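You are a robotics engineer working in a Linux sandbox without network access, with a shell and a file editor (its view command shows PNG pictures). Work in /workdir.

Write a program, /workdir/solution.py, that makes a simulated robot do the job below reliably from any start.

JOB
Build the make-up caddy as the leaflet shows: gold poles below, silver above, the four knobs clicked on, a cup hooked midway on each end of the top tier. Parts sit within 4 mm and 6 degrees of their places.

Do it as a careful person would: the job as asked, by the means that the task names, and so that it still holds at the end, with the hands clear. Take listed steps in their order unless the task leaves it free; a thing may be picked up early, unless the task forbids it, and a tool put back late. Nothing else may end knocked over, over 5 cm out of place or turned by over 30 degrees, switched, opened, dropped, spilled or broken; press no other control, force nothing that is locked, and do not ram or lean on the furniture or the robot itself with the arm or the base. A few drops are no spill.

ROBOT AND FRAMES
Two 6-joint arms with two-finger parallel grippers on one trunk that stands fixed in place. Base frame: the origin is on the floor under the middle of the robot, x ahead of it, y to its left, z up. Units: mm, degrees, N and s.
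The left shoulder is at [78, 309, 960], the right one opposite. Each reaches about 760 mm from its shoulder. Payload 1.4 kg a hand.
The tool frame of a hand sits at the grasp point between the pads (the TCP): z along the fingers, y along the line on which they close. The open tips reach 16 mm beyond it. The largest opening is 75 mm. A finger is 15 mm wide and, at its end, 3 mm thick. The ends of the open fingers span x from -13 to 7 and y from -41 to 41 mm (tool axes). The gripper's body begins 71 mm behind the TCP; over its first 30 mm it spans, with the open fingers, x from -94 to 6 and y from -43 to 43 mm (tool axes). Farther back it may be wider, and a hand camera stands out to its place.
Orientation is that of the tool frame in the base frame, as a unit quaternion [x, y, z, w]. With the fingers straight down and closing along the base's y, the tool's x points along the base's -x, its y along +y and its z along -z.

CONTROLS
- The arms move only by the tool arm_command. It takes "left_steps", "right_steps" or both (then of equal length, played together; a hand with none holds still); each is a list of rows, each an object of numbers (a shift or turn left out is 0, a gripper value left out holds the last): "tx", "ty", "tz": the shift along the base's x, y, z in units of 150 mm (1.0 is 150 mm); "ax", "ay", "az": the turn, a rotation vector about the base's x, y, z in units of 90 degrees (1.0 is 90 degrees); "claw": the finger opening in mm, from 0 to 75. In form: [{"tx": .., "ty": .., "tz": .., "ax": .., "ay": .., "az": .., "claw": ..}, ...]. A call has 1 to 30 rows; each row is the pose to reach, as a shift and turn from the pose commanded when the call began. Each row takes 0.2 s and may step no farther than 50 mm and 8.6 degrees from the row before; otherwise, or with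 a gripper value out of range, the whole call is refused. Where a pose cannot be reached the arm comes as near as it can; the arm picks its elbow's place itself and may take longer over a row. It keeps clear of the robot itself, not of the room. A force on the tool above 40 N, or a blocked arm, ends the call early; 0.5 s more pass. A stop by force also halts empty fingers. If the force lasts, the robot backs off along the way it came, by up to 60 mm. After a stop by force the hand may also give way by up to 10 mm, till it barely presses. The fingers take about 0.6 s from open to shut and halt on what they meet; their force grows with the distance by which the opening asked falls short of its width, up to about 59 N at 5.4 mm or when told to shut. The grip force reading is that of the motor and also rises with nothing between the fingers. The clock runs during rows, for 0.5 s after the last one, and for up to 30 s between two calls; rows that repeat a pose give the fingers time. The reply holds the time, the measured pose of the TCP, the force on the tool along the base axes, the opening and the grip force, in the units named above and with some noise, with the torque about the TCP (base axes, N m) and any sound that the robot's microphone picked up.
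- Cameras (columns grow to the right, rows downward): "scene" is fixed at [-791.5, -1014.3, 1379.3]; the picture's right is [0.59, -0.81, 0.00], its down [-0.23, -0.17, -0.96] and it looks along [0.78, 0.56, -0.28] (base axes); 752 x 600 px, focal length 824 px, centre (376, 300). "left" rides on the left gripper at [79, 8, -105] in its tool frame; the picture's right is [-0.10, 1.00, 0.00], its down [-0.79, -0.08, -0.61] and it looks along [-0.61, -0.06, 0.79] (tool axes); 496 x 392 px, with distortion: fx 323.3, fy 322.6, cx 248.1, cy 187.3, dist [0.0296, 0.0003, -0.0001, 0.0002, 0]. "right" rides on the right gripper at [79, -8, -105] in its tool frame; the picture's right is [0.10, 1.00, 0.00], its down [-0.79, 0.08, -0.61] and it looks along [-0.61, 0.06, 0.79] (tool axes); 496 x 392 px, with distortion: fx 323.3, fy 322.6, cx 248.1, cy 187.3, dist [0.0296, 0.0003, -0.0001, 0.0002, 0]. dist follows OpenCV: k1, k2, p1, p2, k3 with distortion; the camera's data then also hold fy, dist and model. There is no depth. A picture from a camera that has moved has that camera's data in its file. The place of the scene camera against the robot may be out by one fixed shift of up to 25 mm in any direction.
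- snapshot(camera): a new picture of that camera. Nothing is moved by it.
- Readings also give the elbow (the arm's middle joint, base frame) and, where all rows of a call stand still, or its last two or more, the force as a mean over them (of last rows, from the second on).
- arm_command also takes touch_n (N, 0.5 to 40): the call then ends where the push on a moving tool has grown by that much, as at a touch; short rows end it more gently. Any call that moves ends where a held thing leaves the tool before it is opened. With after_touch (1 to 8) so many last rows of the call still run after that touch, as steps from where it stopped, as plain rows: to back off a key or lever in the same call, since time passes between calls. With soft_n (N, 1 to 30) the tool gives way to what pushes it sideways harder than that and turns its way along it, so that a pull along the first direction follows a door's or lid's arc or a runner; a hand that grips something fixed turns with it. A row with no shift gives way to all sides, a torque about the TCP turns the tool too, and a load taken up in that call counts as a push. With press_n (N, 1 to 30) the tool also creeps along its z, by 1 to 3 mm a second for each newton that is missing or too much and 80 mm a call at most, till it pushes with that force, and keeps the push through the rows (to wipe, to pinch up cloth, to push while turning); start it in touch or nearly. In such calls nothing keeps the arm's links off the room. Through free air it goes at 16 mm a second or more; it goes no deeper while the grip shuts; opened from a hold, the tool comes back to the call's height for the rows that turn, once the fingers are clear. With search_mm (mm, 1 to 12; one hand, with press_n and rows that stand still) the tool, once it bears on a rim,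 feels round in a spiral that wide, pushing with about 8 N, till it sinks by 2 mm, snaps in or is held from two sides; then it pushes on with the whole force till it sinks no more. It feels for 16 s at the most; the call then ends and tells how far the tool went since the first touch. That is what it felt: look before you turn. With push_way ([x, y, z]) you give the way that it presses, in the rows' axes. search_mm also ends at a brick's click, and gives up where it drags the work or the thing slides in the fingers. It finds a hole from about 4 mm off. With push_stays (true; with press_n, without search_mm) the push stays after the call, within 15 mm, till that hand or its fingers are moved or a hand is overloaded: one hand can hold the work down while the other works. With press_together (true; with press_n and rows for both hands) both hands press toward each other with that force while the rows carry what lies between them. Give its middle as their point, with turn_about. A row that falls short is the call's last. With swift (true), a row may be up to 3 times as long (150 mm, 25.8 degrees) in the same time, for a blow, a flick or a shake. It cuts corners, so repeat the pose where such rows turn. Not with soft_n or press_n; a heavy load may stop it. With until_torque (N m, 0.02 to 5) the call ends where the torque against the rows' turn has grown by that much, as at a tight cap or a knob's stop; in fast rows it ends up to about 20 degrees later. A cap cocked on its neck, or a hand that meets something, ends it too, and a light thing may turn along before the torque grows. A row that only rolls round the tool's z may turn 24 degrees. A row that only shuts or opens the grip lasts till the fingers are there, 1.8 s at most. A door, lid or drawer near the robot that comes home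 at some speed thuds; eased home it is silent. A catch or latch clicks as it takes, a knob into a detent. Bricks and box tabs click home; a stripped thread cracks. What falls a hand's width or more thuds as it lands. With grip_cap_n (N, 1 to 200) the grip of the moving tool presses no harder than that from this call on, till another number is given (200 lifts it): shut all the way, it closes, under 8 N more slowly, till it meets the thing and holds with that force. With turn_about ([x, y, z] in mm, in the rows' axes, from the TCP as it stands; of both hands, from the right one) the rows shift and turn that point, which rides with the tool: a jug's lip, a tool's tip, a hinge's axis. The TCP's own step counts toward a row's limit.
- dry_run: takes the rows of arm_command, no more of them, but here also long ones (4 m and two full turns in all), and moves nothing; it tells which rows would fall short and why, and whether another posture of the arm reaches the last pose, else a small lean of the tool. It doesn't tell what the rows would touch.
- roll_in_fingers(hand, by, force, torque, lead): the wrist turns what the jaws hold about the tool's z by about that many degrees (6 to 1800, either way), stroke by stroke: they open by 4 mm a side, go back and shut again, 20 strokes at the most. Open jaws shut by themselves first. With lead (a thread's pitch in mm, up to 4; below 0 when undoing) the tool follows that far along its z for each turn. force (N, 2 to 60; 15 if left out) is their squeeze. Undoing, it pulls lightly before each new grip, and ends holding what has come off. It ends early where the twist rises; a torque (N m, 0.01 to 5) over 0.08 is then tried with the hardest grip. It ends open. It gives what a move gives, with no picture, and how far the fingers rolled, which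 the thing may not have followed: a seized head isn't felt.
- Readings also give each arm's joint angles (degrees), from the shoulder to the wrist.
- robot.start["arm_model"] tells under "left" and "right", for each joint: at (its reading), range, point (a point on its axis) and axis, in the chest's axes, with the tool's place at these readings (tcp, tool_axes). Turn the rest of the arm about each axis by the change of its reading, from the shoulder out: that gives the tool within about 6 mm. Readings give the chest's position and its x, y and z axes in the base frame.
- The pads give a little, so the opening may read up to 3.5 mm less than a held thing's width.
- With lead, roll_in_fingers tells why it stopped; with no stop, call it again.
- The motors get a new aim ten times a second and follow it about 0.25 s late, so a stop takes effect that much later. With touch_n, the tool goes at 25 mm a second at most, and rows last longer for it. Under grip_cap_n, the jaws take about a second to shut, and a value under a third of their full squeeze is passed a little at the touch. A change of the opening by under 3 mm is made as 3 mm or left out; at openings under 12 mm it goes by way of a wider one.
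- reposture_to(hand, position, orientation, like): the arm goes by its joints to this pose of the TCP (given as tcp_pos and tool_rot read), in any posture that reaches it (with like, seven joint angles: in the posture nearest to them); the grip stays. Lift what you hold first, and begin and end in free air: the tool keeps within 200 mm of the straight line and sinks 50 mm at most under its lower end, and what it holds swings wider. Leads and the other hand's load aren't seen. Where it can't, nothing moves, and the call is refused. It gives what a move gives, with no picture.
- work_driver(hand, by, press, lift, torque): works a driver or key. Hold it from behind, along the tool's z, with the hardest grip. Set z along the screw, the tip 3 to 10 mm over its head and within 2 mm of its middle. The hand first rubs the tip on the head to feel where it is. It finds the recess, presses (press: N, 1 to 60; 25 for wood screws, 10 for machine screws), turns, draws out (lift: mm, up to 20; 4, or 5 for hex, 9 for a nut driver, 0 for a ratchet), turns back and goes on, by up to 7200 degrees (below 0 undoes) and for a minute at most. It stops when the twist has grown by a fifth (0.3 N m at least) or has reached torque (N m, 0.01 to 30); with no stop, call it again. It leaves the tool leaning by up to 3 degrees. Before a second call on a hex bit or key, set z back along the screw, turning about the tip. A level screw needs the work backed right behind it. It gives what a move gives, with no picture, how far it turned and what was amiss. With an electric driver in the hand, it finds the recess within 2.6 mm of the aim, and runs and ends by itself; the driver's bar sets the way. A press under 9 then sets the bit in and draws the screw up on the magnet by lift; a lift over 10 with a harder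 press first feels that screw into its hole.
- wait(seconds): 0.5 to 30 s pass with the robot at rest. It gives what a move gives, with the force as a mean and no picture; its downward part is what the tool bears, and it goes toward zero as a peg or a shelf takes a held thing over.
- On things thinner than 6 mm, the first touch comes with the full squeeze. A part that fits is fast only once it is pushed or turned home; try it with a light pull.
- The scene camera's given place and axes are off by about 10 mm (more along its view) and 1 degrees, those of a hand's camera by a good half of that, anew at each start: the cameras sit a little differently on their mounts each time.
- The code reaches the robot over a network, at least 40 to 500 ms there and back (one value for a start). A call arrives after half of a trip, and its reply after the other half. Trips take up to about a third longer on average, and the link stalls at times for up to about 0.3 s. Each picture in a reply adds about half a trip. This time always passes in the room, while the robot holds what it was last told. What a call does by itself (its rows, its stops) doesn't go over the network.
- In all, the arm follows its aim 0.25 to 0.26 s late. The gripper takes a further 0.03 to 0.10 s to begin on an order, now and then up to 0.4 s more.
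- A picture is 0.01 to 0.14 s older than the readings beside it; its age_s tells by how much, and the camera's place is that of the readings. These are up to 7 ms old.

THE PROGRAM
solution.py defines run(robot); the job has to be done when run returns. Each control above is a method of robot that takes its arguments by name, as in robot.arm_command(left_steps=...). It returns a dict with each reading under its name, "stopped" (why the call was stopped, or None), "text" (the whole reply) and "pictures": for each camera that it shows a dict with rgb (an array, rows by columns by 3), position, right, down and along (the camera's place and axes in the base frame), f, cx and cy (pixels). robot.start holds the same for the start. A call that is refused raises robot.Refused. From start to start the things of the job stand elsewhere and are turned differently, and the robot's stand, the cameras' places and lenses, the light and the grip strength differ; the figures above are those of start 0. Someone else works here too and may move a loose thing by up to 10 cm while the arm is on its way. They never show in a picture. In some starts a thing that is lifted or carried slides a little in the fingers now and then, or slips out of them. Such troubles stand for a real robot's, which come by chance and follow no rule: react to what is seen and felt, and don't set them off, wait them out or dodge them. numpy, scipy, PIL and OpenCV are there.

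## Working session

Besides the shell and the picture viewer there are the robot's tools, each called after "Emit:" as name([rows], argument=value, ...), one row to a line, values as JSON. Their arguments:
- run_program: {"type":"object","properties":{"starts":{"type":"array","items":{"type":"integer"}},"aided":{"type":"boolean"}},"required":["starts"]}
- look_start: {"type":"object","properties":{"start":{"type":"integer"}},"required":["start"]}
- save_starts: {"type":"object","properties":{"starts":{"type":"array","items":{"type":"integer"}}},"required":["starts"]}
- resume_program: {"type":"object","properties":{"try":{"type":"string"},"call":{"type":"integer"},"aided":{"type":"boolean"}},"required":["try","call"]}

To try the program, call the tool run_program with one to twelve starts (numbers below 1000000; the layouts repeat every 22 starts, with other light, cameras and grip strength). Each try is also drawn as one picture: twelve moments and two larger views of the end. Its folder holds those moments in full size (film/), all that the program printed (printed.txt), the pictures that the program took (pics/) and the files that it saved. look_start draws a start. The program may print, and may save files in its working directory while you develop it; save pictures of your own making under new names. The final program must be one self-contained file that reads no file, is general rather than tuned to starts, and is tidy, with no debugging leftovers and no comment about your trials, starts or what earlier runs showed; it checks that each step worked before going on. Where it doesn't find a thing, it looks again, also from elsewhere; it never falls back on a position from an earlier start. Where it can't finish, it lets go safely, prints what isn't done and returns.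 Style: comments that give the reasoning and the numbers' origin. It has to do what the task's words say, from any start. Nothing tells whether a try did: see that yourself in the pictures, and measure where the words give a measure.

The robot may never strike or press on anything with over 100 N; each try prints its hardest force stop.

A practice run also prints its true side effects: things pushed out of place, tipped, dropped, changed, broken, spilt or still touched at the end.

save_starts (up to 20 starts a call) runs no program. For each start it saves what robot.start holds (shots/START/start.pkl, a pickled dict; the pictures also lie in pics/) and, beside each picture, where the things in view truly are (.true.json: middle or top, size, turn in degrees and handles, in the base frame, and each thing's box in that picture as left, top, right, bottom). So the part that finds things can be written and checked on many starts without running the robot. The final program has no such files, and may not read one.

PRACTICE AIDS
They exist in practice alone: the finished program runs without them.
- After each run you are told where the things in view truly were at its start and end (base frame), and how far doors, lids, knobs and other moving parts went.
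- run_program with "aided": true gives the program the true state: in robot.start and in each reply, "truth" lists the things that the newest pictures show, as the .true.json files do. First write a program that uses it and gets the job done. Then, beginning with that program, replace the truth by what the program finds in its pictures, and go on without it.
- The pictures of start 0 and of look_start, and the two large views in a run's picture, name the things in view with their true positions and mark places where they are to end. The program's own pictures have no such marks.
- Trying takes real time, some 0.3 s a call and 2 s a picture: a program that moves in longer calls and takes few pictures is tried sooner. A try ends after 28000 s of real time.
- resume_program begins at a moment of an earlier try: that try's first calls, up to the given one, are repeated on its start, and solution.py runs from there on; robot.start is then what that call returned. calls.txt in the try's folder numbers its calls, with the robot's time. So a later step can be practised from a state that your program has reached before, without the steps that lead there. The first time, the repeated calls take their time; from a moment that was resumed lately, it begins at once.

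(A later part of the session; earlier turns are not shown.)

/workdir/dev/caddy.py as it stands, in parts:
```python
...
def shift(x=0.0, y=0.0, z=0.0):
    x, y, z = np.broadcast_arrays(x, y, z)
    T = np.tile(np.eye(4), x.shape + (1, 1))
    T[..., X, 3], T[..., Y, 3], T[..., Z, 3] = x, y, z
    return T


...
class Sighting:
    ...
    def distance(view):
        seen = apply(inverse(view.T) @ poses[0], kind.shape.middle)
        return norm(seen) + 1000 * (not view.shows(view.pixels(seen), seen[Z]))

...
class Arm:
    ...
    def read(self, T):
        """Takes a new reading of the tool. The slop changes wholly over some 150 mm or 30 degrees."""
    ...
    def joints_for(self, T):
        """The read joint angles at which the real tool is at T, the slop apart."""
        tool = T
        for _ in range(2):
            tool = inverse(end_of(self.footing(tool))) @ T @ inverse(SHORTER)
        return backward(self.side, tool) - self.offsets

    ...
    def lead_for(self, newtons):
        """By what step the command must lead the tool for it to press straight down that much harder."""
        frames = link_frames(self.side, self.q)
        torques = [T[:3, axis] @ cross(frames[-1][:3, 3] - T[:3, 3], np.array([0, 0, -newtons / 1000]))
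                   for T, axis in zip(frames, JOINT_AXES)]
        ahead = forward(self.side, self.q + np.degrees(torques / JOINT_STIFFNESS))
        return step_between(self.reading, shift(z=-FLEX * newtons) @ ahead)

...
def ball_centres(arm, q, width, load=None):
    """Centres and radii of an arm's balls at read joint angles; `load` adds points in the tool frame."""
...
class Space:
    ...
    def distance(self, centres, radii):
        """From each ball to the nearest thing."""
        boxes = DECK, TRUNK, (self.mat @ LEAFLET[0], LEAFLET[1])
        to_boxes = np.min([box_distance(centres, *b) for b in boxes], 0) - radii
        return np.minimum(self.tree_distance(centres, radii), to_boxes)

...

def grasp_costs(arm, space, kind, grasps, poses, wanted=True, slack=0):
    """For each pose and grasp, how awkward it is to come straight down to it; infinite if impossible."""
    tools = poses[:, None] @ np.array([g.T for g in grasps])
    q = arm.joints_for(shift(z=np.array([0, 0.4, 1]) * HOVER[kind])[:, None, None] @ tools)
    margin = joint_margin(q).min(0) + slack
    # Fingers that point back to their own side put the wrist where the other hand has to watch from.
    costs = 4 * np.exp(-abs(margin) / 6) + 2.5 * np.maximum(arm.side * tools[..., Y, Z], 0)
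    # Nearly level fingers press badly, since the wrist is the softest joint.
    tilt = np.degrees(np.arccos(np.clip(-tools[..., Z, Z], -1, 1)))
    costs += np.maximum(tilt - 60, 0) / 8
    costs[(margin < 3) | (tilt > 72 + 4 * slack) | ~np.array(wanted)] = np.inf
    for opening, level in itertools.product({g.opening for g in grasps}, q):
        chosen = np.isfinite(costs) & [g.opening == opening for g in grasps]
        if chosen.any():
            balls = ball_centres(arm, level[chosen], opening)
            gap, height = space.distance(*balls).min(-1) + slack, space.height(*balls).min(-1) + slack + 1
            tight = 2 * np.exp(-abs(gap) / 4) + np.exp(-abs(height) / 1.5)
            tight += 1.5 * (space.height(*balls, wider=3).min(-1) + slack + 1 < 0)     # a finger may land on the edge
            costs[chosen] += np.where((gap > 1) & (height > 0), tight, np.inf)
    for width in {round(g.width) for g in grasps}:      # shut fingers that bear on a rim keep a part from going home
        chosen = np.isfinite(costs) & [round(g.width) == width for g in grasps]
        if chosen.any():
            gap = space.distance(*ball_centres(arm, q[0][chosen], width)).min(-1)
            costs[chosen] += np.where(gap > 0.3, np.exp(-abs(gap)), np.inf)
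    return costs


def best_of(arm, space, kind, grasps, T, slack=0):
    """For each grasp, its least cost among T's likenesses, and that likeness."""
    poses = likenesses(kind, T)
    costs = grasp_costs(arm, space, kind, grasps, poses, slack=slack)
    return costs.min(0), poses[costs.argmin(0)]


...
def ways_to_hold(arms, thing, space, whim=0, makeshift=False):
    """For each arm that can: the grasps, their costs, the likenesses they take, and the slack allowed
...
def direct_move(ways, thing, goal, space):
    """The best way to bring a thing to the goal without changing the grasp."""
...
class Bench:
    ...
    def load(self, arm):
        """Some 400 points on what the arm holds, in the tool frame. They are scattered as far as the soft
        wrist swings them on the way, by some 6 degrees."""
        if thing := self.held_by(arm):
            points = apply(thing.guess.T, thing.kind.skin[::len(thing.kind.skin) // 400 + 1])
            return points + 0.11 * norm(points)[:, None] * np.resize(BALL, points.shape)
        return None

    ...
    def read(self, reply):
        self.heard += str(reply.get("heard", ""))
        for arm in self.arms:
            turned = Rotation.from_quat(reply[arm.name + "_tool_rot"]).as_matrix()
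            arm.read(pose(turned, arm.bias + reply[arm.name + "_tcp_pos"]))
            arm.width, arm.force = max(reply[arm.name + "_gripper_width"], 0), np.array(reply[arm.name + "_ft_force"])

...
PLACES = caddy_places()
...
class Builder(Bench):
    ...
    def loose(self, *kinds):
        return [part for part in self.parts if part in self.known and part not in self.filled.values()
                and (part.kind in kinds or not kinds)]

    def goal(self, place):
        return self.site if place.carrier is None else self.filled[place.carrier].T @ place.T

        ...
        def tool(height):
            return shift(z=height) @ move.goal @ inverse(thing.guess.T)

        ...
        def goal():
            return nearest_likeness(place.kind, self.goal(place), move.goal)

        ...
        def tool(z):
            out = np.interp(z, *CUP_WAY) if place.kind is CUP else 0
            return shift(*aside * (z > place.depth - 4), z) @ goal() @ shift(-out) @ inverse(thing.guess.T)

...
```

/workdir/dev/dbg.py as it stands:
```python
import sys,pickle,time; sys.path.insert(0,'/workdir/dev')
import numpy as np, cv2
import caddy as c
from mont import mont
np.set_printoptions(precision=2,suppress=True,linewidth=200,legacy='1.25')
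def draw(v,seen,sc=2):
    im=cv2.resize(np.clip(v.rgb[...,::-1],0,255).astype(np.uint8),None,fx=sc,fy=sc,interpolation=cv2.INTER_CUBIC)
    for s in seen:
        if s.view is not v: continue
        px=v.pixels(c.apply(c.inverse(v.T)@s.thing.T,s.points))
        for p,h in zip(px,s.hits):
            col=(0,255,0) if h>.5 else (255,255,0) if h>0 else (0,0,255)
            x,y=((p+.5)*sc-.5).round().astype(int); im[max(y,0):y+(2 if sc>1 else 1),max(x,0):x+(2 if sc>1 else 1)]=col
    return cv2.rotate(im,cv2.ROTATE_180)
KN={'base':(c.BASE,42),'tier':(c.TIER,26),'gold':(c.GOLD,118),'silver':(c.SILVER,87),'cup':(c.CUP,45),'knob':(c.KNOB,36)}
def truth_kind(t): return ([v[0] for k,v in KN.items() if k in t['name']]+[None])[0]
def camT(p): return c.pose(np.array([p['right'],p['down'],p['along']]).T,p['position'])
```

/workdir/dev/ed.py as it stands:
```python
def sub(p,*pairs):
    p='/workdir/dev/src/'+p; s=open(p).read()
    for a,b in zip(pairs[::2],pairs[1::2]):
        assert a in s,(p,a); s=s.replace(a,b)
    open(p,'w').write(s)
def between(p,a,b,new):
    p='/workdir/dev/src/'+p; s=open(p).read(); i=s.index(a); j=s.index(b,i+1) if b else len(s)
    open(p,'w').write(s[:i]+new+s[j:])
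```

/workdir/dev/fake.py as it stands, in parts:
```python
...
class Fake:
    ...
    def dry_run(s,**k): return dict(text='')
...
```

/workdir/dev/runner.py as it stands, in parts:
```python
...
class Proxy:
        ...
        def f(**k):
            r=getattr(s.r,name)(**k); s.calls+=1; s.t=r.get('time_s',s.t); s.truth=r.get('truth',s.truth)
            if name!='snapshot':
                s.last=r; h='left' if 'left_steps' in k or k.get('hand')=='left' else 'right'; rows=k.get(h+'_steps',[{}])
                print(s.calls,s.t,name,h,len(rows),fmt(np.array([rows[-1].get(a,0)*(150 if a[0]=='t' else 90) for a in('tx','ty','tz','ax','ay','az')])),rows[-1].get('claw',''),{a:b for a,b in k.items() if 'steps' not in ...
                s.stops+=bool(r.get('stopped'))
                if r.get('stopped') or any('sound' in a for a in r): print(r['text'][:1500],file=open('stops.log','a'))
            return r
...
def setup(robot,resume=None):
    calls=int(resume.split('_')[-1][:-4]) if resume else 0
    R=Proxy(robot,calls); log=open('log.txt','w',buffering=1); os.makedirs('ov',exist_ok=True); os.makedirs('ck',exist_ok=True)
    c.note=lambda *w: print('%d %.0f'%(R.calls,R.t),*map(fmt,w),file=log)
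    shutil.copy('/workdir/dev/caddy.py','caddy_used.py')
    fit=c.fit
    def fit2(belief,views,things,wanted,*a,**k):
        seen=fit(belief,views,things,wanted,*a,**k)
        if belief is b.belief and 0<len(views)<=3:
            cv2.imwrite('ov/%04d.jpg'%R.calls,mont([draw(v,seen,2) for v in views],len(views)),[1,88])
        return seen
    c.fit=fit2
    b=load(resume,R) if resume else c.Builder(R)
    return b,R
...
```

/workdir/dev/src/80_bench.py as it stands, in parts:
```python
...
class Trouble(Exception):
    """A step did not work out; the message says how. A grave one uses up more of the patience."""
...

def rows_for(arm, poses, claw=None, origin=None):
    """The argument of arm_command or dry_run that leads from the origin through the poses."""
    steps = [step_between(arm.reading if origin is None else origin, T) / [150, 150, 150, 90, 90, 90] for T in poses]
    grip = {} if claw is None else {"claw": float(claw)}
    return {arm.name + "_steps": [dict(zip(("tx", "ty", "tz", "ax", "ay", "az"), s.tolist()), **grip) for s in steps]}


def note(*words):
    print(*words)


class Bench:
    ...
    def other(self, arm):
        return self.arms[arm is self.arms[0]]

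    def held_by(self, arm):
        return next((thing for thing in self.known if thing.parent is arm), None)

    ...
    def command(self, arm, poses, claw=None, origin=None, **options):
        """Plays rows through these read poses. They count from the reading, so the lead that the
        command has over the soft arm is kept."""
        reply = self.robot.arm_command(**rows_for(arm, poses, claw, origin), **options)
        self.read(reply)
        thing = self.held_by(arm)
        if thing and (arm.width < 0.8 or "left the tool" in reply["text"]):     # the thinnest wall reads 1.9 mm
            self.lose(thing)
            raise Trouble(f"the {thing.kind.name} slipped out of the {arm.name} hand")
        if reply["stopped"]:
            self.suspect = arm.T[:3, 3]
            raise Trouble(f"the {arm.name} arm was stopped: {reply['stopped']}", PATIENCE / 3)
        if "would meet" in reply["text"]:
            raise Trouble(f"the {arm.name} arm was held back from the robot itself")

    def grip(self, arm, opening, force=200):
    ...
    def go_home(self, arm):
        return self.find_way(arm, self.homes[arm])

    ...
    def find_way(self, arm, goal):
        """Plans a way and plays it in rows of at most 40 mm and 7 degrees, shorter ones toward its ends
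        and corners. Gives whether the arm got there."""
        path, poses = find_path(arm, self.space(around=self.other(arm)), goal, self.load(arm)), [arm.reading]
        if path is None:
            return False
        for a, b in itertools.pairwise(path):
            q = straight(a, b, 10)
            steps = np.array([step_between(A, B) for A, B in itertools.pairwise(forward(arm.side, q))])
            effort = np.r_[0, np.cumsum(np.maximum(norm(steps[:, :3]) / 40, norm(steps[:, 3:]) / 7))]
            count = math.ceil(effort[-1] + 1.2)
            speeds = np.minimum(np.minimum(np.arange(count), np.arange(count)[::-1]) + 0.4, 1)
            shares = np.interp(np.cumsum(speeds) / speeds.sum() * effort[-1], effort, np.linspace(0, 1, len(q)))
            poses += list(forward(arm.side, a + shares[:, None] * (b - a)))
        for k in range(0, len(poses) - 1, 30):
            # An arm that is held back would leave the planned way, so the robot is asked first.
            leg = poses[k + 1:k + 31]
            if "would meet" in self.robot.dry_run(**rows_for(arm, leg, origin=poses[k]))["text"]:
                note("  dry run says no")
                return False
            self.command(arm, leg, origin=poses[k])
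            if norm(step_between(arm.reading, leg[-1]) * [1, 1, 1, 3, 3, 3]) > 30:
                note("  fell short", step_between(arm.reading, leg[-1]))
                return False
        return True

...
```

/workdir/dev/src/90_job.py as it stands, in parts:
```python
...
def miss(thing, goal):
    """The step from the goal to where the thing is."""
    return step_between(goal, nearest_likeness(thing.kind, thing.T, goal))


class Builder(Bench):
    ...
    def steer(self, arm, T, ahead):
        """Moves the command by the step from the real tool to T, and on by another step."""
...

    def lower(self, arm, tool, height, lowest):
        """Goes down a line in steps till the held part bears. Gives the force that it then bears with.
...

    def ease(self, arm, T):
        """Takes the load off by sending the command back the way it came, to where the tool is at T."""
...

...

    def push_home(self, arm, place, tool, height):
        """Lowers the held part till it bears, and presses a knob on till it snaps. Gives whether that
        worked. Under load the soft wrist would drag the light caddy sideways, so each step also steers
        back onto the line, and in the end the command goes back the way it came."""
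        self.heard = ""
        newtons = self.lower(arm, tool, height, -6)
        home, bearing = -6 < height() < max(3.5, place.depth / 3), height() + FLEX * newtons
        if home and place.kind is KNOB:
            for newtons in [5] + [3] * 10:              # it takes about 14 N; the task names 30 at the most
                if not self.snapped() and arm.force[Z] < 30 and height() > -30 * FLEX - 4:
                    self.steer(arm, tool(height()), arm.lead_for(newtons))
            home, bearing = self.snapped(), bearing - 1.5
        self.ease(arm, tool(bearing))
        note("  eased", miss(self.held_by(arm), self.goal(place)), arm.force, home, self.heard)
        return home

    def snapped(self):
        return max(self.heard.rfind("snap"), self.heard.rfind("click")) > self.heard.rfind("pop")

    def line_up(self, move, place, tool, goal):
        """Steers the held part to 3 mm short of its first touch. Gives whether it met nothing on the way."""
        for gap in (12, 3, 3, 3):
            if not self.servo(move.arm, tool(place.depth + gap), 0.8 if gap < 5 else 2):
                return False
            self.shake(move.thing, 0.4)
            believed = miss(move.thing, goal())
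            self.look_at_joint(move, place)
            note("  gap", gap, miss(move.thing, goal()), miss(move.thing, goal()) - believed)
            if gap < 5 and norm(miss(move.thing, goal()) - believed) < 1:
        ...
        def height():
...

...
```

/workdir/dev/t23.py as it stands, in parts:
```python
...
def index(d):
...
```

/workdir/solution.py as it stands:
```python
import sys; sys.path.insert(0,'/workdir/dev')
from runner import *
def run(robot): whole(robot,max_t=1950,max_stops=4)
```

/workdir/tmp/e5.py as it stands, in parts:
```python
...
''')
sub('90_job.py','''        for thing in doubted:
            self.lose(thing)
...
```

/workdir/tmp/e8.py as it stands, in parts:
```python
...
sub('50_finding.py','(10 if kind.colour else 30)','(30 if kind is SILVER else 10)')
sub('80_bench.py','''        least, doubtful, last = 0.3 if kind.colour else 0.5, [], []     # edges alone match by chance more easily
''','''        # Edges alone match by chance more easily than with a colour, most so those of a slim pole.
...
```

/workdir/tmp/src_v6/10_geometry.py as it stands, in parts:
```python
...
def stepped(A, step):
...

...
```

```bash
cd /workdir; cat > dev/t68.py <<'EOF'
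from runner import *
import glob,re,inspect
c.note=lambda *w:None
src=open('/workdir/dev/caddy.py').read(); a=src.index('def grasp_costs'); b_=src.index('def best_of'); f=src[a:b_]
variants={'old':f,'new':f.replace('np.exp(-abs(gap)), np.inf)','3 * np.exp(-abs(gap) / 1.2), np.inf)')}
for d in sorted(glob.glob('/workdir/runs/019_start*'))[:int(sys.argv[1])]:
    b=load(glob.glob(d+'/ck/uppertier_*.pkl')[-1])
    for k in (1,2,3,4):
        place=c.PLACES['knob %d'%k]; goal=b.goal(place)@c.shift(z=-2.5); out=[]
        for name,v in variants.items():
            exec(v,vars(c)); moves=[]
            for thing in b.loose(c.KNOB):
                space=b.space(without=thing); moves.append(c.direct_move(c.ways_to_hold(b.arms,thing,space,0),thing,goal,space))
            m=min(moves,key=lambda m:m.cost); tool=m.goal@m.grasp.T
            g=b.space(without=m.thing).distance(*c.ball_centres(m.arm,m.arm.joints_for(tool),21)).min()
            out.append('%s %s cost %.2f gap %.1f tilt %.0f xup %.1f'%(name,m.arm.name[0],m.cost,g,np.degrees(np.arccos(-tool[2,2])),tool[2,0]))
        print(d[-2:],k,' | '.join(out),flush=True)
EOF
cd dev; timeout 500 python3 t68.py 6
```

```text
27 1 old r cost 0.78 gap 1.8 tilt 54 xup -0.8 | new r cost 1.27 gap 1.8 tilt 54 xup -0.8
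27 2 old l cost 0.80 gap 1.9 tilt 42 xup -0.7 | new l cost 1.28 gap 1.9 tilt 42 xup -0.7
27 3 old l cost 0.80 gap 1.8 tilt 48 xup -0.7 | new l cost 1.28 gap 1.9 tilt 60 xup -0.9
27 4 old r cost 0.76 gap 1.8 tilt 54 xup -0.8 | new r cost 1.25 gap 2.0 tilt 42 xup -0.7
35 1 old r cost 2.93 gap 2.2 tilt 72 xup -1.0 | new r cost 3.32 gap 2.2 tilt 72 xup -1.0
35 2 old l cost 2.25 gap 1.7 tilt 42 xup 0.7 | new l cost 2.70 gap 3.1 tilt 48 xup 0.7
35 3 old l cost 2.23 gap 1.5 tilt 36 xup 0.6 | new l cost 2.85 gap 2.1 tilt 30 xup 0.5
35 4 old r cost 2.67 gap 1.7 tilt 42 xup 0.7 | new r cost 3.03 gap 3.1 tilt 48 xup 0.7
36 1 old l cost 2.52 gap 1.8 tilt 60 xup -0.9 | new l cost 3.00 gap 1.8 tilt 60 xup -0.9
36 2 old l cost 0.73 gap 1.7 tilt 60 xup -0.9 | new l cost 1.25 gap 1.9 tilt 42 xup -0.7
36 3 old l cost 0.68 gap 1.9 tilt 60 xup -0.9 | new l cost 1.14 gap 1.9 tilt 60 xup -0.9
36 4 old r cost 1.79 gap 1.7 tilt 42 xup 0.7 | new r cost 2.34 gap 1.7 tilt 42 xup 0.7
40 1 old r cost 0.69 gap 1.8 tilt 54 xup -0.8 | new r cost 1.13 gap 2.1 tilt 36 xup -0.6
40 2 old l cost 1.21 gap 1.8 tilt 60 xup -0.9 | new l cost 1.72 gap 1.8 tilt 60 xup -0.9
40 3 old l cost 1.20 gap 1.9 tilt 60 xup -0.9 | new l cost 1.66 gap 1.9 tilt 60 xup -0.9
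40 4 old r cost 0.66 gap 1.9 tilt 60 xup -0.9 | new r cost 1.12 gap 1.9 tilt 60 xup -0.9
46 1 old r cost 0.74 gap 1.9 tilt 60 xup -0.9 | new r cost 1.20 gap 1.9 tilt 60 xup -0.9
46 2 old l cost 0.70 gap 1.8 tilt 60 xup -0.9 | new l cost 1.22 gap 1.8 tilt 60 xup -0.9
46 3 old l cost 0.71 gap 1.7 tilt 60 xup -0.9 | new l cost 1.20 gap 1.9 tilt 60 xup -0.9
46 4 old r cost 0.72 gap 1.9 tilt 60 xup -0.9 | new r cost 1.17 gap 1.9 tilt 60 xup -0.9
47 1 old l cost 1.70 gap 1.8 tilt 60 xup -0.9 | new l cost 2.22 gap 1.8 tilt 60 xup -0.9
47 2 old l cost 0.77 gap 1.7 tilt 60 xup -0.9 | new l cost 1.31 gap 1.7 tilt 60 xup -0.9
47 3 old l cost 0.72 gap 1.9 tilt 60 xup -0.9 | new l cost 1.18 gap 1.9 tilt 60 xup -0.9
47 4 old l cost 1.62 gap 1.7 tilt 60 xup -0.9 | new l cost 2.11 gap 1.9 tilt 54 xup -0.8
```

```bash
cd /workdir; cat dev/sim.py; cat dev/build.py; cat dev/ed.py
```

```text
"""crude offline world with rendered pictures: finds crashes in rarely used code. usage: sim.py layout [fault@event ...]"""
from fake import *
COL={BASE:(200,110,135),KNOB:(200,110,135),CUP:(200,110,135),TIER:(215,215,212),GOLD:(180,135,45),HOLDER:(130,100,55),PEG:(130,100,55),SILVER:(170,172,178),MAT:(55,92,64)}
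class Sim:
    class Refused(Exception): pass
    def __init__(s,n,faults=()):
        b,_=builder(n); s.rng=np.random.default_rng(int(n)); s.obj=[dict(k=t.kind,T=t.T,hand=None,place=None) for t in b.known]; s.mat=b.mat.T
        s.cmd={h:shift(270,440*d,985)@DOWN for h,d in SIDES.items()}; s.T=dict(s.cmd); s.w={h:75. for h in SIDES}; s.F={h:0 for h in SIDES}
        s.off={h:s.rng.normal(size=6)*[.3,.3,.3,2.5,1,1.5] for h in SIDES}; s.mount={h:inverse(SHORTER)@camera_mount(d)@twist(s.rng.normal(size=6)*[3,3,3,.3,.3,.3]) for h,d in SIDES.items()}
        s.t=0; s.heard=''; s.start=s.reply(); s.faults=list(faults); s.count=collections.Counter()
    def tool(s,h):
        sh=shift(*shoulder(SIDES[h])); T=forward(SIDES[h],backward(SIDES[h],s.T[h])+s.off[h]); x,y,_=T[:3,3]-sh[:3,3]
        return sh@shift(4.2*s.off[h][3])@STAND@turn(X,-SAG*y)@turn(Y,SAG*x)@inverse(sh)@T@SHORTER
    def reply(s):
        r=dict(stopped=None,text='',time_s=s.t,heard=s.heard); s.heard=''
        for h,T in s.T.items(): r.update({h+'_tcp_pos':T[:3,3],h+'_tool_rot':Rotation.from_matrix(T[:3,:3]).as_quat(),h+'_gripper_width':s.w[h],h+'_ft_force':[0,0,s.F[h]]})
        return r
    def dry_run(s,**k): return dict(text='')
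    def goals(s,o):
        base=next(x for x in s.obj if x['k'] is BASE); taken={x['place'] for x in s.obj}|{'base'}
        for p in PLACES.values():
            for flip in (0,180):
                if p.kind is o['k'] and p.carrier in taken:
                    G=base['T']@turn(Z,flip)@pose_in_caddy(p)
                    if not any(x is not o and x['k'] is o['k'] and norm(x['T'][:3,3]-G[:3,3])<5 for x in s.obj): yield p,G
    def support(s,o):
        for p,G in s.goals(o):
            d=o['T'][:3,3]-G[:3,3]
            if norm(d[:2])<12 and d[2]>-40: return (d[2],p,G) if norm(d[:2])<2.5+(o['k'] is CUP)*4 else (d[2]-p.depth,None,None)
        return apply(o['T'],o['k'].skin)[:,2].min()-754,None,None
    def fall(s,o,rest=None,kick=0):
        k=o['k']; m=apply(o['T'],k.shape.middle)+kick*unit(s.rng.normal(size=3)); R=resting_poses(k); o['hand']=o['place']=None
        c=shift(m[0],m[1],754)@turn(Z,np.arange(0,360,2))[:,None]@np.array(R[1:] if k in(GOLD,SILVER) else R[:1] if rest is None else [R[rest]]); c=c.reshape(-1,4,4)
        sc=c[:,:3,2]@o['T'][:3,2]+(c[:,:3,0]@o['T'][:3,0] if k in(BASE,TIER,CUP) else 0)
        o['T']=c[sc.argmax()]
        if kick:
            tree=cKDTree(np.concatenate([apply(y['T'],y['k'].skin) for y in s.obj[1:] if y is not o]))
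            for j in range(999):
                o['T']=shift(*s.rng.normal(size=2)*j*.5)@c[s.rng.integers(len(c))]
                if tree.query(apply(o['T'],k.skin))[0].min()>3 and o['T'][0,3]>230: break
    def event(s,name,o):
        key=name+'-'+o['k'].name.split()[0]; s.count[key]+=1
        for f in s.faults:
            what,when=f.split('@')
            if when==key+str(s.count[key]):
                print('FAULT',f); caddy.note('FAULT',f); h=o['hand']
                if what=='drop': s.fall(o,kick=25); s.w[h]=0
                if what=='dropside': s.fall(o,2,25); s.w[h]=0
                if what=='slide': o['rel']=shift(3,0,4+8)@turn(Y,12)@shift(z=-8)@o['rel']
                if what=='swivel': o['rel']=shift(z=10)@turn(Y,70)@shift(z=-10)@o['rel']
                if what=='vanish': s.obj=[x for x in s.obj if x is not o]; s.w[h]=0
                if what.startswith('move'):
                    c=[x for x in s.obj if x['k'].name==what[4:] and not x['hand'] and not x['place']]; x=c[0]
                    for _ in range(500):
                        D=shift(*s.rng.uniform(-70,70,2))@shift(*x['T'][:3,3])@turn(Z,s.rng.uniform(-20,20))@shift(*-x['T'][:3,3])
                        group=[x]+[y for y in s.obj if y['place'] and x['k'] is BASE]
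                        tree=cKDTree(np.concatenate([apply(y['T'],y['k'].skin) for y in s.obj[1:] if not any(y is g for g in group) and y['k'] is not PEG]))
                        if tree.query(apply(D@x['T'],x['k'].skin))[0].min()>12 and norm(apply(D,x['T'][:3,3])-x['T'][:3,3])>30: break
                    for y in group: y['T']=D@y['T']
    def arm_command(s,left_steps=None,right_steps=None,**kw):
        h,rows=('left',left_steps) if left_steps else ('right',right_steps); assert len(rows)<=30
        T0=P0=s.cmd[h]
        for r in rows:
            T=stepped(T0,np.array([r[a] for a in('tx','ty','tz','ax','ay','az')])*[150,150,150,90,90,90]); d=step_between(P0,T); P0=T
            assert norm(d[:3])<=50 and norm(d[3:])<=8.6,d
        was,pressed=s.T[h],s.F[h]>3; s.cmd[h]=T; s.T[h]=shift(*s.rng.normal(size=3)*.3)@T; s.F[h]=0; s.t+=.9+.2*len(rows); claw=rows[-1].get('claw')
        o=next((o for o in s.obj if o['hand']==h),None)
        if o and pressed and T[2,3]<was[2,3]-2: s.T[h]=shift(z=T[2,3]-was[2,3])@was
        if o and len(rows)>6 and not pressed: s.event('carry',o)
        if o and o['hand']:
            o['T']=s.tool(h)@o['rel']; gap,p,G=s.support(o)
            if gap<0 and not(o['k'] in(GOLD,SILVER) and gap<-15):
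                s.T[h]=shift(z=-gap)@s.T[h]; s.F[h]=-gap*.9; o['T']=s.tool(h)@o['rel']
                if p and o['k'] is KNOB and s.F[h]>14 and not o.get('snap'): o['snap']=1; s.heard='snap'
            if claw:
                gap,p,G=s.support(o); o['hand']=None; s.w[h]=claw
                if p and gap<p.depth: o['T']=nearest_likeness(o['k'],G,o['T']); o['place']=p.name
                else: s.fall(o)
        elif claw is not None:
            was,s.w[h]=s.w[h],claw
            for o in s.obj if claw==0 else ():
                if o['k'] in(MAT,HOLDER,PEG): continue
                p=apply(inverse(s.tool(h))@o['T'],o['k'].skin); p=p[(p[:,2]<16)&(p[:,2]>-10)&(p[:,0]<7)&(p[:,0]>-7+(p[:,2]-16)*.9)&(abs(p[:,1])<was/2)]
                if len(p)>3:
                    s.w[h]=max(np.ptp(p[:,1])-.8,2); o['hand']=h; o['place']=None; o['rel']=shift(y=-(p[:,1].max()+p[:,1].min())/2)@inverse(s.tool(h))@o['T']; s.event('grip',o); break
        return s.reply()
    def snapshot(s,camera):
        s.t+=1
        if camera=='scene': return dict(truth=None)
        C=s.tool(camera)@s.mount[camera]; Ci=inverse(C); im=np.full((784,992,3),150,np.uint8); faces=[]
        def px(p): xy=p[:,:2]/p[:,2:]; return (([248.1,187.3]+[323.3,322.6]*xy*(1+.03*np.minimum((xy*xy).sum(1,keepdims=True),1.5)))*2+.5)*8
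        def poly(p,col):
            p=np.concatenate([a+np.linspace(0,1,12 if norm(a-b)>60 else 2)[:,None]*(b-a) for a,b in zip(p,np.roll(p,1,0))]+[a+np.linspace(0,1,40)[:,None]*(b-a) for a,b in zip(p,np.roll(p,1,0)) if a[2]<12 or b[2]<12]); p=p[p[:,2]>12]
            if len(p)>2: cv2.fillConvexPoly(im,cv2.convexHull(np.clip(px(p),-6e4,6e4).astype(np.int32)),[float(x) for x in col],shift=3)
        for x,y in itertools.product(range(-4,4),range(-10,10)): poly(apply(Ci@s.mat,np.array([[0,0,0],[1,0,0],[1,1,0],[0,1,0]])*[40.2,38.2,0]+[x*40,y*38,0]),COL[MAT])
        items=[(o['k'].shape,o['T'],COL[o['k']]) for o in s.obj[1:]]+[(FINGERS[d].shape,s.tool(h)@shift(y=d*s.w[h]/2),(35,35,35)) for h in SIDES for d in(1,-1)]
        for sh,T,col in items:
            S=Ci@T; P=apply(S,sh.points)
            if P[:,2].max()<12: continue
            for f in np.flatnonzero(sh.facing(inverse(S)[:3,3])):
                q=P[sh.faces[f]]; n=T[:3,:3]@unit(sh.normals[f]); shade=np.array(col)*(.72+.25*n[2]+.1*n[0]+.06*n[1])
                m=int(norm(q[1]-q[0])/25)+1
                for j in range(m):
                    a,b=j/m,(j+1.02)/m; r=np.array([q[0]+a*(q[1]-q[0]),q[0]+b*(q[1]-q[0]),q[3]+b*(q[2]-q[3]),q[3]+a*(q[2]-q[3])])
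                    if r[:,2].min()>12: faces.append((norm(r.mean(0))+25*(n[2]>.9 and sh.radius>100 and norm(q[2]-q[1])>30),r,shade))
        for _,r,col in sorted(faces,key=lambda f:-f[0]): cv2.fillConvexPoly(im,px(r).astype(np.int32),[float(x) for x in col],shift=3)
        rgb=np.clip(cv2.GaussianBlur(cv2.resize(im,None,fx=.5,fy=.5,interpolation=cv2.INTER_AREA),(0,0),.6)+s.rng.normal(size=(392,496,3))*1.5,0,255).astype(np.uint8)
        G=s.T[camera]@camera_mount(SIDES[camera])
        return dict(time_s=s.t,pictures={camera:dict(rgb=rgb,f=323.3,fy=322.6,cx=248.1,cy=187.3,dist=[.03],position=G[:3,3],right=G[:3,0],down=G[:3,1],along=G[:3,2])})
if __name__=='__main__':
    d='/workdir/tmp/sim_'+sys.argv[1]; shutil.rmtree(d,True); os.makedirs(d); os.chdir(d); caddy.note=lambda *a:None
    S=Sim(sys.argv[1],sys.argv[2:]); whole(S,max_t=9000,max_cpu=1500,max_fail=50,dump=False); print('placed',sum(bool(o['place']) for o in S.obj),'held',[o['k'].name for o in S.obj if o['hand']])
import glob,sys,re
s='\n\n'.join(open(f).read().rstrip('\n')+'\n' for f in sorted(glob.glob('/workdir/dev/src/*.py')))
open('/workdir/dev/caddy.py','w').write(s)
f=s.replace('def note(*words):\n    print(*words)\n\n\n','')
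f=re.sub(r'^ *note\(.*\n','',f,flags=re.M)
compile(f,'final','exec'); assert 'note(' not in f
open('/workdir/dev/final.py','w').write(f)
long=[i+1 for i,l in enumerate(f.split('\n')) if len(l)>120]
if long: print('long lines in final.py',long)
if 'final' in sys.argv: open('/workdir/solution.py','w').write(f)
def sub(p,*pairs):
    p='/workdir/dev/src/'+p; s=open(p).read()
    for a,b in zip(pairs[::2],pairs[1::2]):
        assert a in s,(p,a); s=s.replace(a,b)
    open(p,'w').write(s)
def between(p,a,b,new):
    p='/workdir/dev/src/'+p; s=open(p).read(); i=s.index(a); j=s.index(b,i+1) if b else len(s)
    open(p,'w').write(s[:i]+new+s[j:])
```

```bash
cd /workdir/dev; cp -r src ../tmp/src_v7; python3 - <<'EOF'
from ed import *
between('90_job.py','    def push_home(self','    def snapped(self):','''    def push_home(self, arm, place, tool, height):
        """Lowers the held part till it bears, and presses a knob on. Gives whether that worked. Under load
        the soft wrist would drag the light caddy sideways, so each step also steers back onto the line,
        and in the end, come what may, the command goes back the way it came."""
        self.heard = ""
        newtons = self.lower(arm, tool, height, -6)
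        home = -6 < height() < max(3.5, place.depth / 3)
        pressing = home and place.kind is KNOB
        unloaded = tool(height() + FLEX * newtons - 1.5 * pressing)     # a knob sinks by 1.5 mm as it snaps
        try:
            home = self.press(arm, tool, height) if pressing else home
        finally:
            self.ease(arm, unloaded)
        note("  eased", miss(self.held_by(arm), self.goal(place)), arm.force, home, self.heard)
        return home

    def press(self, arm, tool, height):
        """Presses harder and harder till the knob snaps, which takes about 14 N; the task names 30 at the
        most. Gives whether it did."""
        if self.would_meet(arm, [stepped(arm.reading, arm.lead_for(20))]):
            self.go_home(self.other(arm))
        with contextlib.suppress(HeldBack):
            for newtons in [5] + [3] * 10:
                if not self.snapped() and arm.force[Z] < 30 and height() > -30 * FLEX - 4:
                    self.steer(arm, tool(height()), arm.lead_for(newtons))
        return self.snapped()

''')
sub('80_bench.py','''def rows_for(''','''class HeldBack(Trouble):
    """The robot has cut a move short, lest the arm meet the other one or the deck."""


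def rows_for(''',
'''            self.suspect = arm.T[:3, 3]
''','''            self.suspect, arm.sent = arm.T[:3, 3], arm.reading      # the robot has backed off by itself
''',
'''            raise Trouble(f"the {arm.name} arm was held back from the robot itself")
''','''            raise HeldBack(f"the {arm.name} arm was held back from the robot itself")

    def would_meet(self, arm, poses, origin=None):
        return "would meet" in self.robot.dry_run(**rows_for(arm, poses, origin=origin))["text"]
''',
'''            if "would meet" in self.robot.dry_run(**rows_for(arm, leg, origin=poses[k]))["text"]:
''','''            if self.would_meet(arm, leg, poses[k]):
''')
EOF
head -40 src/10_geometry.py
```

```text
"""Builds the three-tier make-up caddy with two soft arms and their hand cameras.

The arms' readings are centimetres off at the fingertips, and the fits are tighter than a
millimetre. So everything is done by sight: outlines of known parts are matched to the edges in
the hand cameras' pictures, and one Kalman filter holds the parts' poses together with the errors
of the arms. While one hand fits a part, the other watches from the side.

The hands first survey the table. Then they stand the base where both can reach it, and fill the
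places of the leaflet in its order. A step that fails raises Trouble: the hands come up, look at what
is in doubt, and try again in another way. In the end they inspect the caddy and go clear of it.

Units are mm and degrees. A pose is a 4 x 4 matrix; most functions also take stacks of them.
"""
import collections
import copy
import functools
import itertools
import math

import cv2
import numpy as np
from scipy.sparse.csgraph import dijkstra
from scipy.spatial import cKDTree
from scipy.spatial.transform import Rotation

X, Y, Z = 0, 1, 2


# ---------------------------------------------------------------------------------------- poses

def shift(x=0.0, y=0.0, z=0.0):
    x, y, z = np.broadcast_arrays(x, y, z)
    T = np.tile(np.eye(4), x.shape + (1, 1))
    T[..., X, 3], T[..., Y, 3], T[..., Z, 3] = x, y, z
    return T


def turn(axis, degrees):
    a, i, j = np.radians(degrees), (axis + 1) % 3, (axis + 2) % 3
    T = np.tile(np.eye(4), np.shape(a) + (1, 1))
```

```bash
cd /workdir/dev; python3 - <<'EOF'
from ed import *
sub('10_geometry.py','import collections\nimport copy','import collections\nimport contextlib\nimport copy')
EOF
python3 build.py; python3 -m pyflakes final.py 2>&1 | head; cat > unused.py <<'EOF'
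import ast,sys,re
src=open('/workdir/dev/final.py').read(); t=ast.parse(src)
for f in ast.walk(t):
    if isinstance(f,ast.FunctionDef):
        st={n.id for n in ast.walk(f) if isinstance(n,ast.Name) and isinstance(n.ctx,ast.Store)}|{a.arg for a in f.args.args}
        ld={n.id for n in ast.walk(f) if isinstance(n,ast.Name) and isinstance(n.ctx,ast.Load)}
        u=st-ld-{'_','self'}
        if u: print(f.name,f.lineno,u)
names={n.name for n in ast.walk(t) if isinstance(n,(ast.FunctionDef,ast.ClassDef))}|{n.id for s in t.body if isinstance(s,ast.Assign) for n in ast.walk(s) if isinstance(n,ast.Name) and isinstance(n.ctx,ast.Store)}|{n.attr for n in ast.walk(t) if isinstance(n,ast.Attribute) and isinstance(n.ctx,ast.Store)}
ld={n.id for n in ast.walk(t) if isinstance(n,ast.Name) and isinstance(n.ctx,ast.Load)}|{n.attr for n in ast.walk(t) if isinstance(n,ast.Attribute) and isinstance(n.ctx,ast.Load)}
print('never used:',names-ld)
EOF
python3 unused.py; wc final.py
```

```text
python3.13: No module named pyflakes
never used: {'run'}
  2386  16191 126952 final.py
```

```bash
cd /workdir/dev; sed -n 40,400p src/10_geometry.py; cat src/20_shapes.py
```

```text
    a, i, j = np.radians(degrees), (axis + 1) % 3, (axis + 2) % 3
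    T = np.tile(np.eye(4), np.shape(a) + (1, 1))
    T[..., i, i] = T[..., j, j] = np.cos(a)
    T[..., j, i], T[..., i, j] = np.sin(a), -np.sin(a)
    return T


def pose(axes, place):
    """The pose with these (nearly) square axes as its columns."""
    u, _, v = np.linalg.svd(axes)
    T = shift(*place)
    T[:3, :3] = u @ v
    return T


def inverse(T):
    out = np.array(T)
    out[..., :3, :3] = np.swapaxes(T[..., :3, :3], -1, -2)
    out[..., :3, 3:] = -out[..., :3, :3] @ T[..., :3, 3:]
    return out


def apply(T, points):
    points = np.asarray(points, float)
    place = T[..., None, :3, 3] if points.ndim > 1 else T[..., :3, 3]
    return points @ np.swapaxes(T[..., :3, :3], -1, -2) + place


def twist(v):
    """The pose for a shift v[:3] and a rotation vector v[3:]."""
    T = shift(*v[:3])
    T[:3, :3] = cv2.Rodrigues(np.radians(np.asarray(v[3:], float)))[0]
    return T


def untwist(T):
    return np.r_[T[:3, 3], Rotation.from_matrix(T[:3, :3]).as_rotvec(degrees=True)]


def step_between(A, B):
    """The shift and the turn about A's origin that lead from A to B, in the outer axes."""
    return np.r_[B[:3, 3] - A[:3, 3], untwist(B @ inverse(A))[3:]]


def stepped(A, step):
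    T = twist(np.r_[0, 0, 0, step[3:]]) @ A
    T[:3, 3] = A[:3, 3] + step[:3]
    return T


def adjoint(T):
    """Carries a small twist from T's own frame to the outer one."""
    R, out = T[:3, :3], np.zeros((6, 6))
    out[:3, :3] = out[3:, 3:] = R
    out[:3, 3:] = np.radians(cross(T[:3, 3], R.T).T)
    return out


def cross(a, b):
    return a[..., [Y, Z, X]] * b[..., [Z, X, Y]] - a[..., [Z, X, Y]] * b[..., [Y, Z, X]]


def norm(v):
    return np.sqrt((v * v).sum(-1))


def unit(v):
    return v / (norm(v)[..., None] + 1e-9)


def grid(*ranges):
    """Every combination of the values, as one flat array for each range."""
    return [a.ravel() for a in np.meshgrid(*ranges, indexing="ij")]


# ------------------------------------------------------------------------------ the arms' build

# Lengths and ranges from robot.start["arm_model"]. The joints are counted so that both arms obey
# the same formulas: yaw, shoulder, elbow, wrist pitch, wrist side, roll.
SIDES = {"left": 1, "right": -1}
UPPER_ARM, FOREARM, ELBOW_BEND, WRIST, HAND, TCP_OFFSET = 264.0, 252.24, 13.76, 74.0, 166.3, 44.0
JOINT_AXES = (Z, Y, Y, Y, X, Z)
JOINT_LOW = np.array([-148, -88, ELBOW_BEND + 12, -88, -88, -118])   # the elbow never quite straight
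JOINT_HIGH = np.array([148, 118, 175, 88, 88, 118])
DOWN = turn(Y, 180)
FLANGE_TO_TOOL = shift(-TCP_OFFSET, 0, -HAND) @ DOWN


def shoulder(side):
    return np.array([60.0, 300.0 * side, 960.0])


def link_steps(side, q):
    """From each joint's frame to the next."""
    q = np.moveaxis(q, -1, 0)
    return [shift(*shoulder(side)) @ turn(Z, q[0]),
            shift(x=20) @ turn(Y, q[1]),
            shift(z=UPPER_ARM) @ turn(Y, q[2] - ELBOW_BEND),
            shift(z=FOREARM) @ turn(Y, q[3] + ELBOW_BEND - 180),
            shift(z=-WRIST) @ turn(X, q[4]),
            turn(Z, q[5])]


def link_frames(side, q):
    """The six joints' frames, and the tool's as the last."""
    return list(itertools.accumulate(link_steps(side, q) + [FLANGE_TO_TOOL], np.matmul))


def forward(side, q):
    return link_frames(side, q)[-1]


def backward(side, T):
    """The joints for a tool pose, elbow up. Out of reach, the elbow comes out straight."""
    flange = T @ inverse(FLANGE_TO_TOOL)
    x, y, z = np.moveaxis(flange[..., :3, 3] - shoulder(side), -1, 0)
    yaw = np.degrees(np.arctan2(y, x))
    M = turn(Z, -yaw) @ flange
    pitch = np.arctan2(M[..., 0, 2], M[..., 2, 2])
    out, up = np.hypot(x, y) - 20 + WRIST * np.sin(pitch), z + WRIST * np.cos(pitch)
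    cosine = (out ** 2 + up ** 2 - UPPER_ARM ** 2 - FOREARM ** 2) / (2 * UPPER_ARM * FOREARM)
    elbow = np.arccos(np.clip(cosine, -1, 1))
    lean = np.arctan2(out, up) - np.arctan2(FOREARM * np.sin(elbow), UPPER_ARM + FOREARM * np.cos(elbow))
    rest = np.degrees([lean, elbow, pitch - lean - elbow, np.arcsin(np.clip(-M[..., 1, 2], -1, 1)),
                       np.arctan2(M[..., 1, 0], M[..., 1, 1])])
    return np.stack([yaw, *rest], -1) + [0, 0, ELBOW_BEND, 180 - ELBOW_BEND, 0, 0]


def joint_margin(q):
    return np.minimum(q - JOINT_LOW, JOINT_HIGH - q).min(-1)


def pointing(heading, tilt):
    """Fingers that close level, tilted from straight down toward the heading, camera behind."""
    return turn(Z, heading) @ turn(Y, -np.asarray(tilt)) @ DOWN


def camera_mount(side):
    """The hand camera in the tool frame, as the task gives it."""
    axes = [[-0.0974 * side, 0.9952, 0], [-0.787, -0.077 * side, -0.612], [-0.609, -0.0598 * side, 0.7907]]
    return pose(np.transpose(axes), [79.3, 7.9 * side, -104.6])
# --------------------------------------------------------------------------------------- shapes

OUTLINE, BORE, CREASE = 1, 2, 3     # how an edge shows: against the background, dark inside, anyhow


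class Shape:
    """A mesh of lofts. A loft is a list of (ring of points, how that ring shows as an edge); it runs
    from the underside outward, up and inward, so that all faces look out."""

    def __init__(self, *lofts):
        points, faces, edges = [], [], []
        for loft in lofts:
            n, first_point, first_face = len(loft[0][0]), len(points), len(faces)
            for ring, _ in loft:
                points.extend(ring)
            for k, i in itertools.product(range(len(loft) - 1), range(n)):
                j, p, f = (i + 1) % n, first_point + k * n, first_face + k * n
                faces.append([p + i, p + j, p + n + j, p + n + i])
                edges.append([p + j, p + n + j, f + i, f + j, 0])
                if k:
                    edges.append([p + i, p + j, f + i, f - n + i, loft[k][1]])
        self.points, self.faces, self.edges = np.array(points), np.array(faces), np.array(edges)
        corners = self.points[self.faces]
        self.normals = cross(corners[:, 2] - corners[:, 0], corners[:, 3] - corners[:, 1])
        self.face_middles = corners.mean(1)
        self.middle = (self.points.min(0) + self.points.max(0)) / 2
        self.radius = norm(self.points - self.middle).max()

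    def facing(self, eye):
        return ((eye - self.face_middles) * self.normals).sum(1) > 0

    def skin(self, spacing):
        """Points all over the surface, about this far apart."""
        cloud = []
        for a, b, c, d in self.points[self.faces]:
            u, v = (np.linspace(0, 1, int(2 * length / spacing) + 2)
                    for length in (max(norm(b - a), norm(c - d)), max(norm(d - a), norm(c - b))))
            u, v = (w[:, None] for w in grid(u, v))
            cloud.append((a * (1 - u) + b * u) * (1 - v) + (d * (1 - u) + c * u) * v)
        cloud = np.concatenate(cloud)
        return cloud[np.unique(np.round(cloud / spacing), axis=0, return_index=True)[1]]


def round_loft(profile, at=(0, 0), n=20):
    """From (radius, height[, edge]) rows. The polygon is widened to the circle's mean radius."""
    a, widen = np.arange(n) * 2 * np.pi / n, 2 / (1 + math.cos(math.pi / n))
    ring = np.c_[np.cos(a), np.sin(a), np.zeros(n)] * widen
    return [(ring * max(r, 0.001) + [*at, z], sum(edge)) for r, z, *edge in profile]


def square_loft(half_x, half_y, radius, profile, at=(0, 0)):
    """A rectangle with round corners, from (inset, height[, edge]) rows; it is capped at both ends."""
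    a = np.pi / 2 * np.add(*grid(range(4), np.linspace(0, 1, 4)))
    signs = np.repeat([(1, 1), (-1, 1), (-1, -1), (1, -1)], 4, axis=0)
    rings = []
    for inset, z, *edge in profile:
        r = max(radius - inset, 0.01)
        xy = signs * [half_x - inset - r, half_y - inset - r] + r * np.c_[np.cos(a), np.sin(a)]
        rings.append((np.c_[xy + at, np.full(16, z)], sum(edge)))
    return capped(rings)


def capped(rings):
    first, last = ((r.mean(0) + 0.001 * (r - r.mean(0)), 0) for r in (rings[0][0], rings[-1][0]))
    return [first, *rings, last]


def box(x, y, z):
    """The eight corners for three (from, to) pairs."""
    return np.array(list(itertools.product(x, y, z)), float)


# ---------------------------------------------------------------------------------------- parts

# All sizes were measured by fitting these shapes to close pictures of the kit.
TRAY_X, TRAY_Y, WALL = 100.0, 60.0, 2.0                 # half sizes of the base and the tiers
CORNERS = [(88.0, 48.0), (-88.0, 48.0), (-88.0, -48.0), (88.0, -48.0)]   # the poles' axes
BASE_RIM, SOCKET_TOP, SOCKET_FLOOR, TIER_RIM, BOSS_TOP = 42.0, 40.5, 21.0, 25.5, 12.5
POLE_RADIUS, PIN_RADIUS = 7.0, 3.8
GOLD_SHOULDER, GOLD_TIP, SILVER_SHOULDER, SILVER_TIP = 89.0, 118.0, 65.3, 87.0
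BALL_RADIUS, BALL_HEIGHT, STEM_RADIUS = 10.5, 25.5, 7.7
CUP_X, CUP_Y, CUP_RIM, HOOK_X, HOOK_TOP, LIP_END = 17.0, 22.2, 42.0, 25.1, 44.5, 28.0
MAT_X, MAT_Y, MAT_THICKNESS, MAT_TOP = 160.0, 380.0, 9.0, 754.0
ROW_X, ROW_YS = -115.0, (189.0, 241.0, 293.0, 345.0)    # on the mat: gold poles in holders, silver ones opposite
PEG_YS = (75.0, 25.0, -25.0, -75.0, *(-y for y in ROW_YS))      # four bare pegs, and those under the silver poles


def tray_shape(bottom, rim, boss):
    walls = square_loft(TRAY_X, TRAY_Y, 8, [(3, bottom), (0.9, bottom + 0.9), (0, bottom + 3), (0, rim),
                                            (WALL, rim), (WALL, bottom + 2)])
    return Shape(walls, *(round_loft([(0, bottom + 2), *boss, (0, boss[-1][1])], at, 16) for at in CORNERS))


def pole_shape(shoulder_height, tip):
    return Shape(round_loft([(0, 0), (POLE_RADIUS, 0), (POLE_RADIUS, shoulder_height, CREASE),
                             (PIN_RADIUS, shoulder_height), (PIN_RADIUS, tip - 2.3), (1.4, tip), (0, tip)]))


def knob_shape():
    arc = np.linspace(-math.acos(STEM_RADIUS / BALL_RADIUS), np.pi / 2, 12)
    ball = [(BALL_RADIUS * math.cos(a), BALL_HEIGHT + BALL_RADIUS * math.sin(a)) for a in arc]
    return Shape(round_loft([(0, 12), (4.2, 12), (4.2, 0, BORE), (STEM_RADIUS, 0), *ball]))


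def cup_shape():
    """The hook is on the +x side: a plate on the rim, and a lip that hangs from it."""
    return Shape(square_loft(CUP_X, CUP_Y, 5, [(1, 0), (0, 1), (0, CUP_RIM), (2.8, CUP_RIM), (2.8, 2)]),
                 square_loft(5.3, 18.4, 0.5, [(0, CUP_RIM), (0, HOOK_TOP)], (HOOK_X - 5.3, 0)),
                 square_loft(1.0, 18.4, 0.5, [(0, LIP_END), (0, CUP_RIM)], (HOOK_X - 1, 0)))


# A finger's cross sections in the tool frame: z, then x of its front and back, then y of its
# inner and outer face counted from the pad.
FINGER = np.array([(-62, 5, -75, 4, 24), (-45, 5, -63.7, 3.3, 22.7), (-9.4, 5.4, -30.5, 0.8, 7.6),
                   (16, 6.5, -7.2, -0.2, 2.4)])


def finger_shape(side):
    rings = [np.array([[front, side * outer, z], [back, side * outer, z], [back, side * inner, z],
                       [front, side * inner, z]])[::side] for z, front, back, inner, outer in FINGER]
    return Shape(capped([(ring, 0) for ring in rings]))


class Kind:
    """What all parts of one sort share. `colour` weighs red, green and blue so that the part stands out."""

    def __init__(self, name, shape, colour=None):
        self.name, self.shape, self.colour = name, shape, colour
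        self.skin = shape.skin(2.5 if shape.radius < 200 else 100)


PINK, GOLDEN, GREEN, DARK = (1.5, -2.0, 0.5), (0.9, 0.4, -1.3), (-1.6, 1.6, 0.0), (-0.4, -0.4, -0.4)
BASE = Kind("base", tray_shape(15.5, BASE_RIM, [(10, 17.5), (10, 41), (8, 41), (6.9, 39.2, BORE), (6.9, 21)]), PINK)
TIER = Kind("tier", tray_shape(0, TIER_RIM, [(8, 2), (8, BOSS_TOP), (3.9, BOSS_TOP, BORE), (3.9, 2.5)]))
GOLD = Kind("gold pole", pole_shape(GOLD_SHOULDER, GOLD_TIP), GOLDEN)
SILVER = Kind("silver pole", pole_shape(SILVER_SHOULDER, SILVER_TIP))
KNOB = Kind("knob", knob_shape(), PINK)
CUP = Kind("cup", cup_shape(), PINK)
MAT = Kind("mat", Shape(square_loft(MAT_X, MAT_Y, 0.1, [(0, -0.1), (0, 0)])), GREEN)
HOLDER = Kind("holder", Shape(round_loft([(0, 0), (12.7, 0), (12.7, 18), (0, 18)])), GOLDEN)
PEG = Kind("peg", Shape(round_loft([(0, 0), (3.8, 0), (3.8, 8), (0, 8)])), GOLDEN)
FINGERS = {side: Kind("finger", finger_shape(side), DARK) for side in (1, -1)}
BALL = unit(np.random.default_rng(0).normal(size=(100, 3)))         # points all over a unit sphere
BASE.skin = np.concatenate([BASE.skin] + [8 * BALL + [x, y, 8] for x, y in CORNERS])    # its grey feet


def arm_blocks(side, width):
    """Convex blocks that cover an arm, as (index into link_frames, corners)."""
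    blocks = [(6, box((-94, 8), (-55, 55), (-101, -59))), (6, box((-80, -8), (-36, 36), (-190, -101))),
              (6, box((70, 100), (9 * side - 16, 9 * side + 16), (-134, -103))),
              (6, box((-8, 75), (-15, 15), (-130, -108))),
              (3, box((-35, 75), (-35, 35), (-110, 30))), (2, box((-35, 75), (-35, 35), (-30, FOREARM))),
              (1, box((-35, 35), (-40, 40), (0, UPPER_ARM + 35))), (0, box((-50, 55), (-50, 50), (-110, 40)))]
    for s, k in itertools.product((1, -1), range(3)):
        blocks.append((6, FINGERS[s].shape.points[4 * k + 4:4 * k + 12] + [0, s * width / 2, 0]))
    return blocks


@functools.cache
def arm_balls(side, width):
    """Balls that fill an arm, as rows of (index into link_frames, x, y, z, radius)."""
    balls = [(6, x, y, -82, 21) for x in (-73, -43, -14) for y in (-28, 0, 28)]
    balls += [(6, 85, 9 * side + y, -119, 12) for y in (-7, 7)] + [(6, x, 6 * side, -119, 11) for x in (10, 28, 46, 64)]
    balls += [(6, -44, 0, -125, 36), (6, -44, 0, -165, 36), (3, 0, 0, 0, 45), (3, 0, 0, -70, 42), (3, 45, 0, -70, 42)]
    balls += [(2, -45 * (1 - k / 4), 0, FOREARM * k / 5, 45) for k in range(5)]
    balls += [(1, 0, 0, UPPER_ARM * k / 4, 50) for k in (2, 3, 4)]
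    for z in (14.5, 11, 6, 0, -8, -18, -30, -44, -56):
        front, back, inner, outer = (np.interp(z, FINGER[:, 0], FINGER[:, k]) for k in range(1, 5))
        r = max(1.5, (outer - inner) / 2)
        for x, s in zip(*grid(np.linspace(front - r, back + r, 4 if z > -20 else 5), (1, -1))):
            balls.append((6, x, s * (width / 2 + inner + r), z, r))
    return np.array(balls)
```

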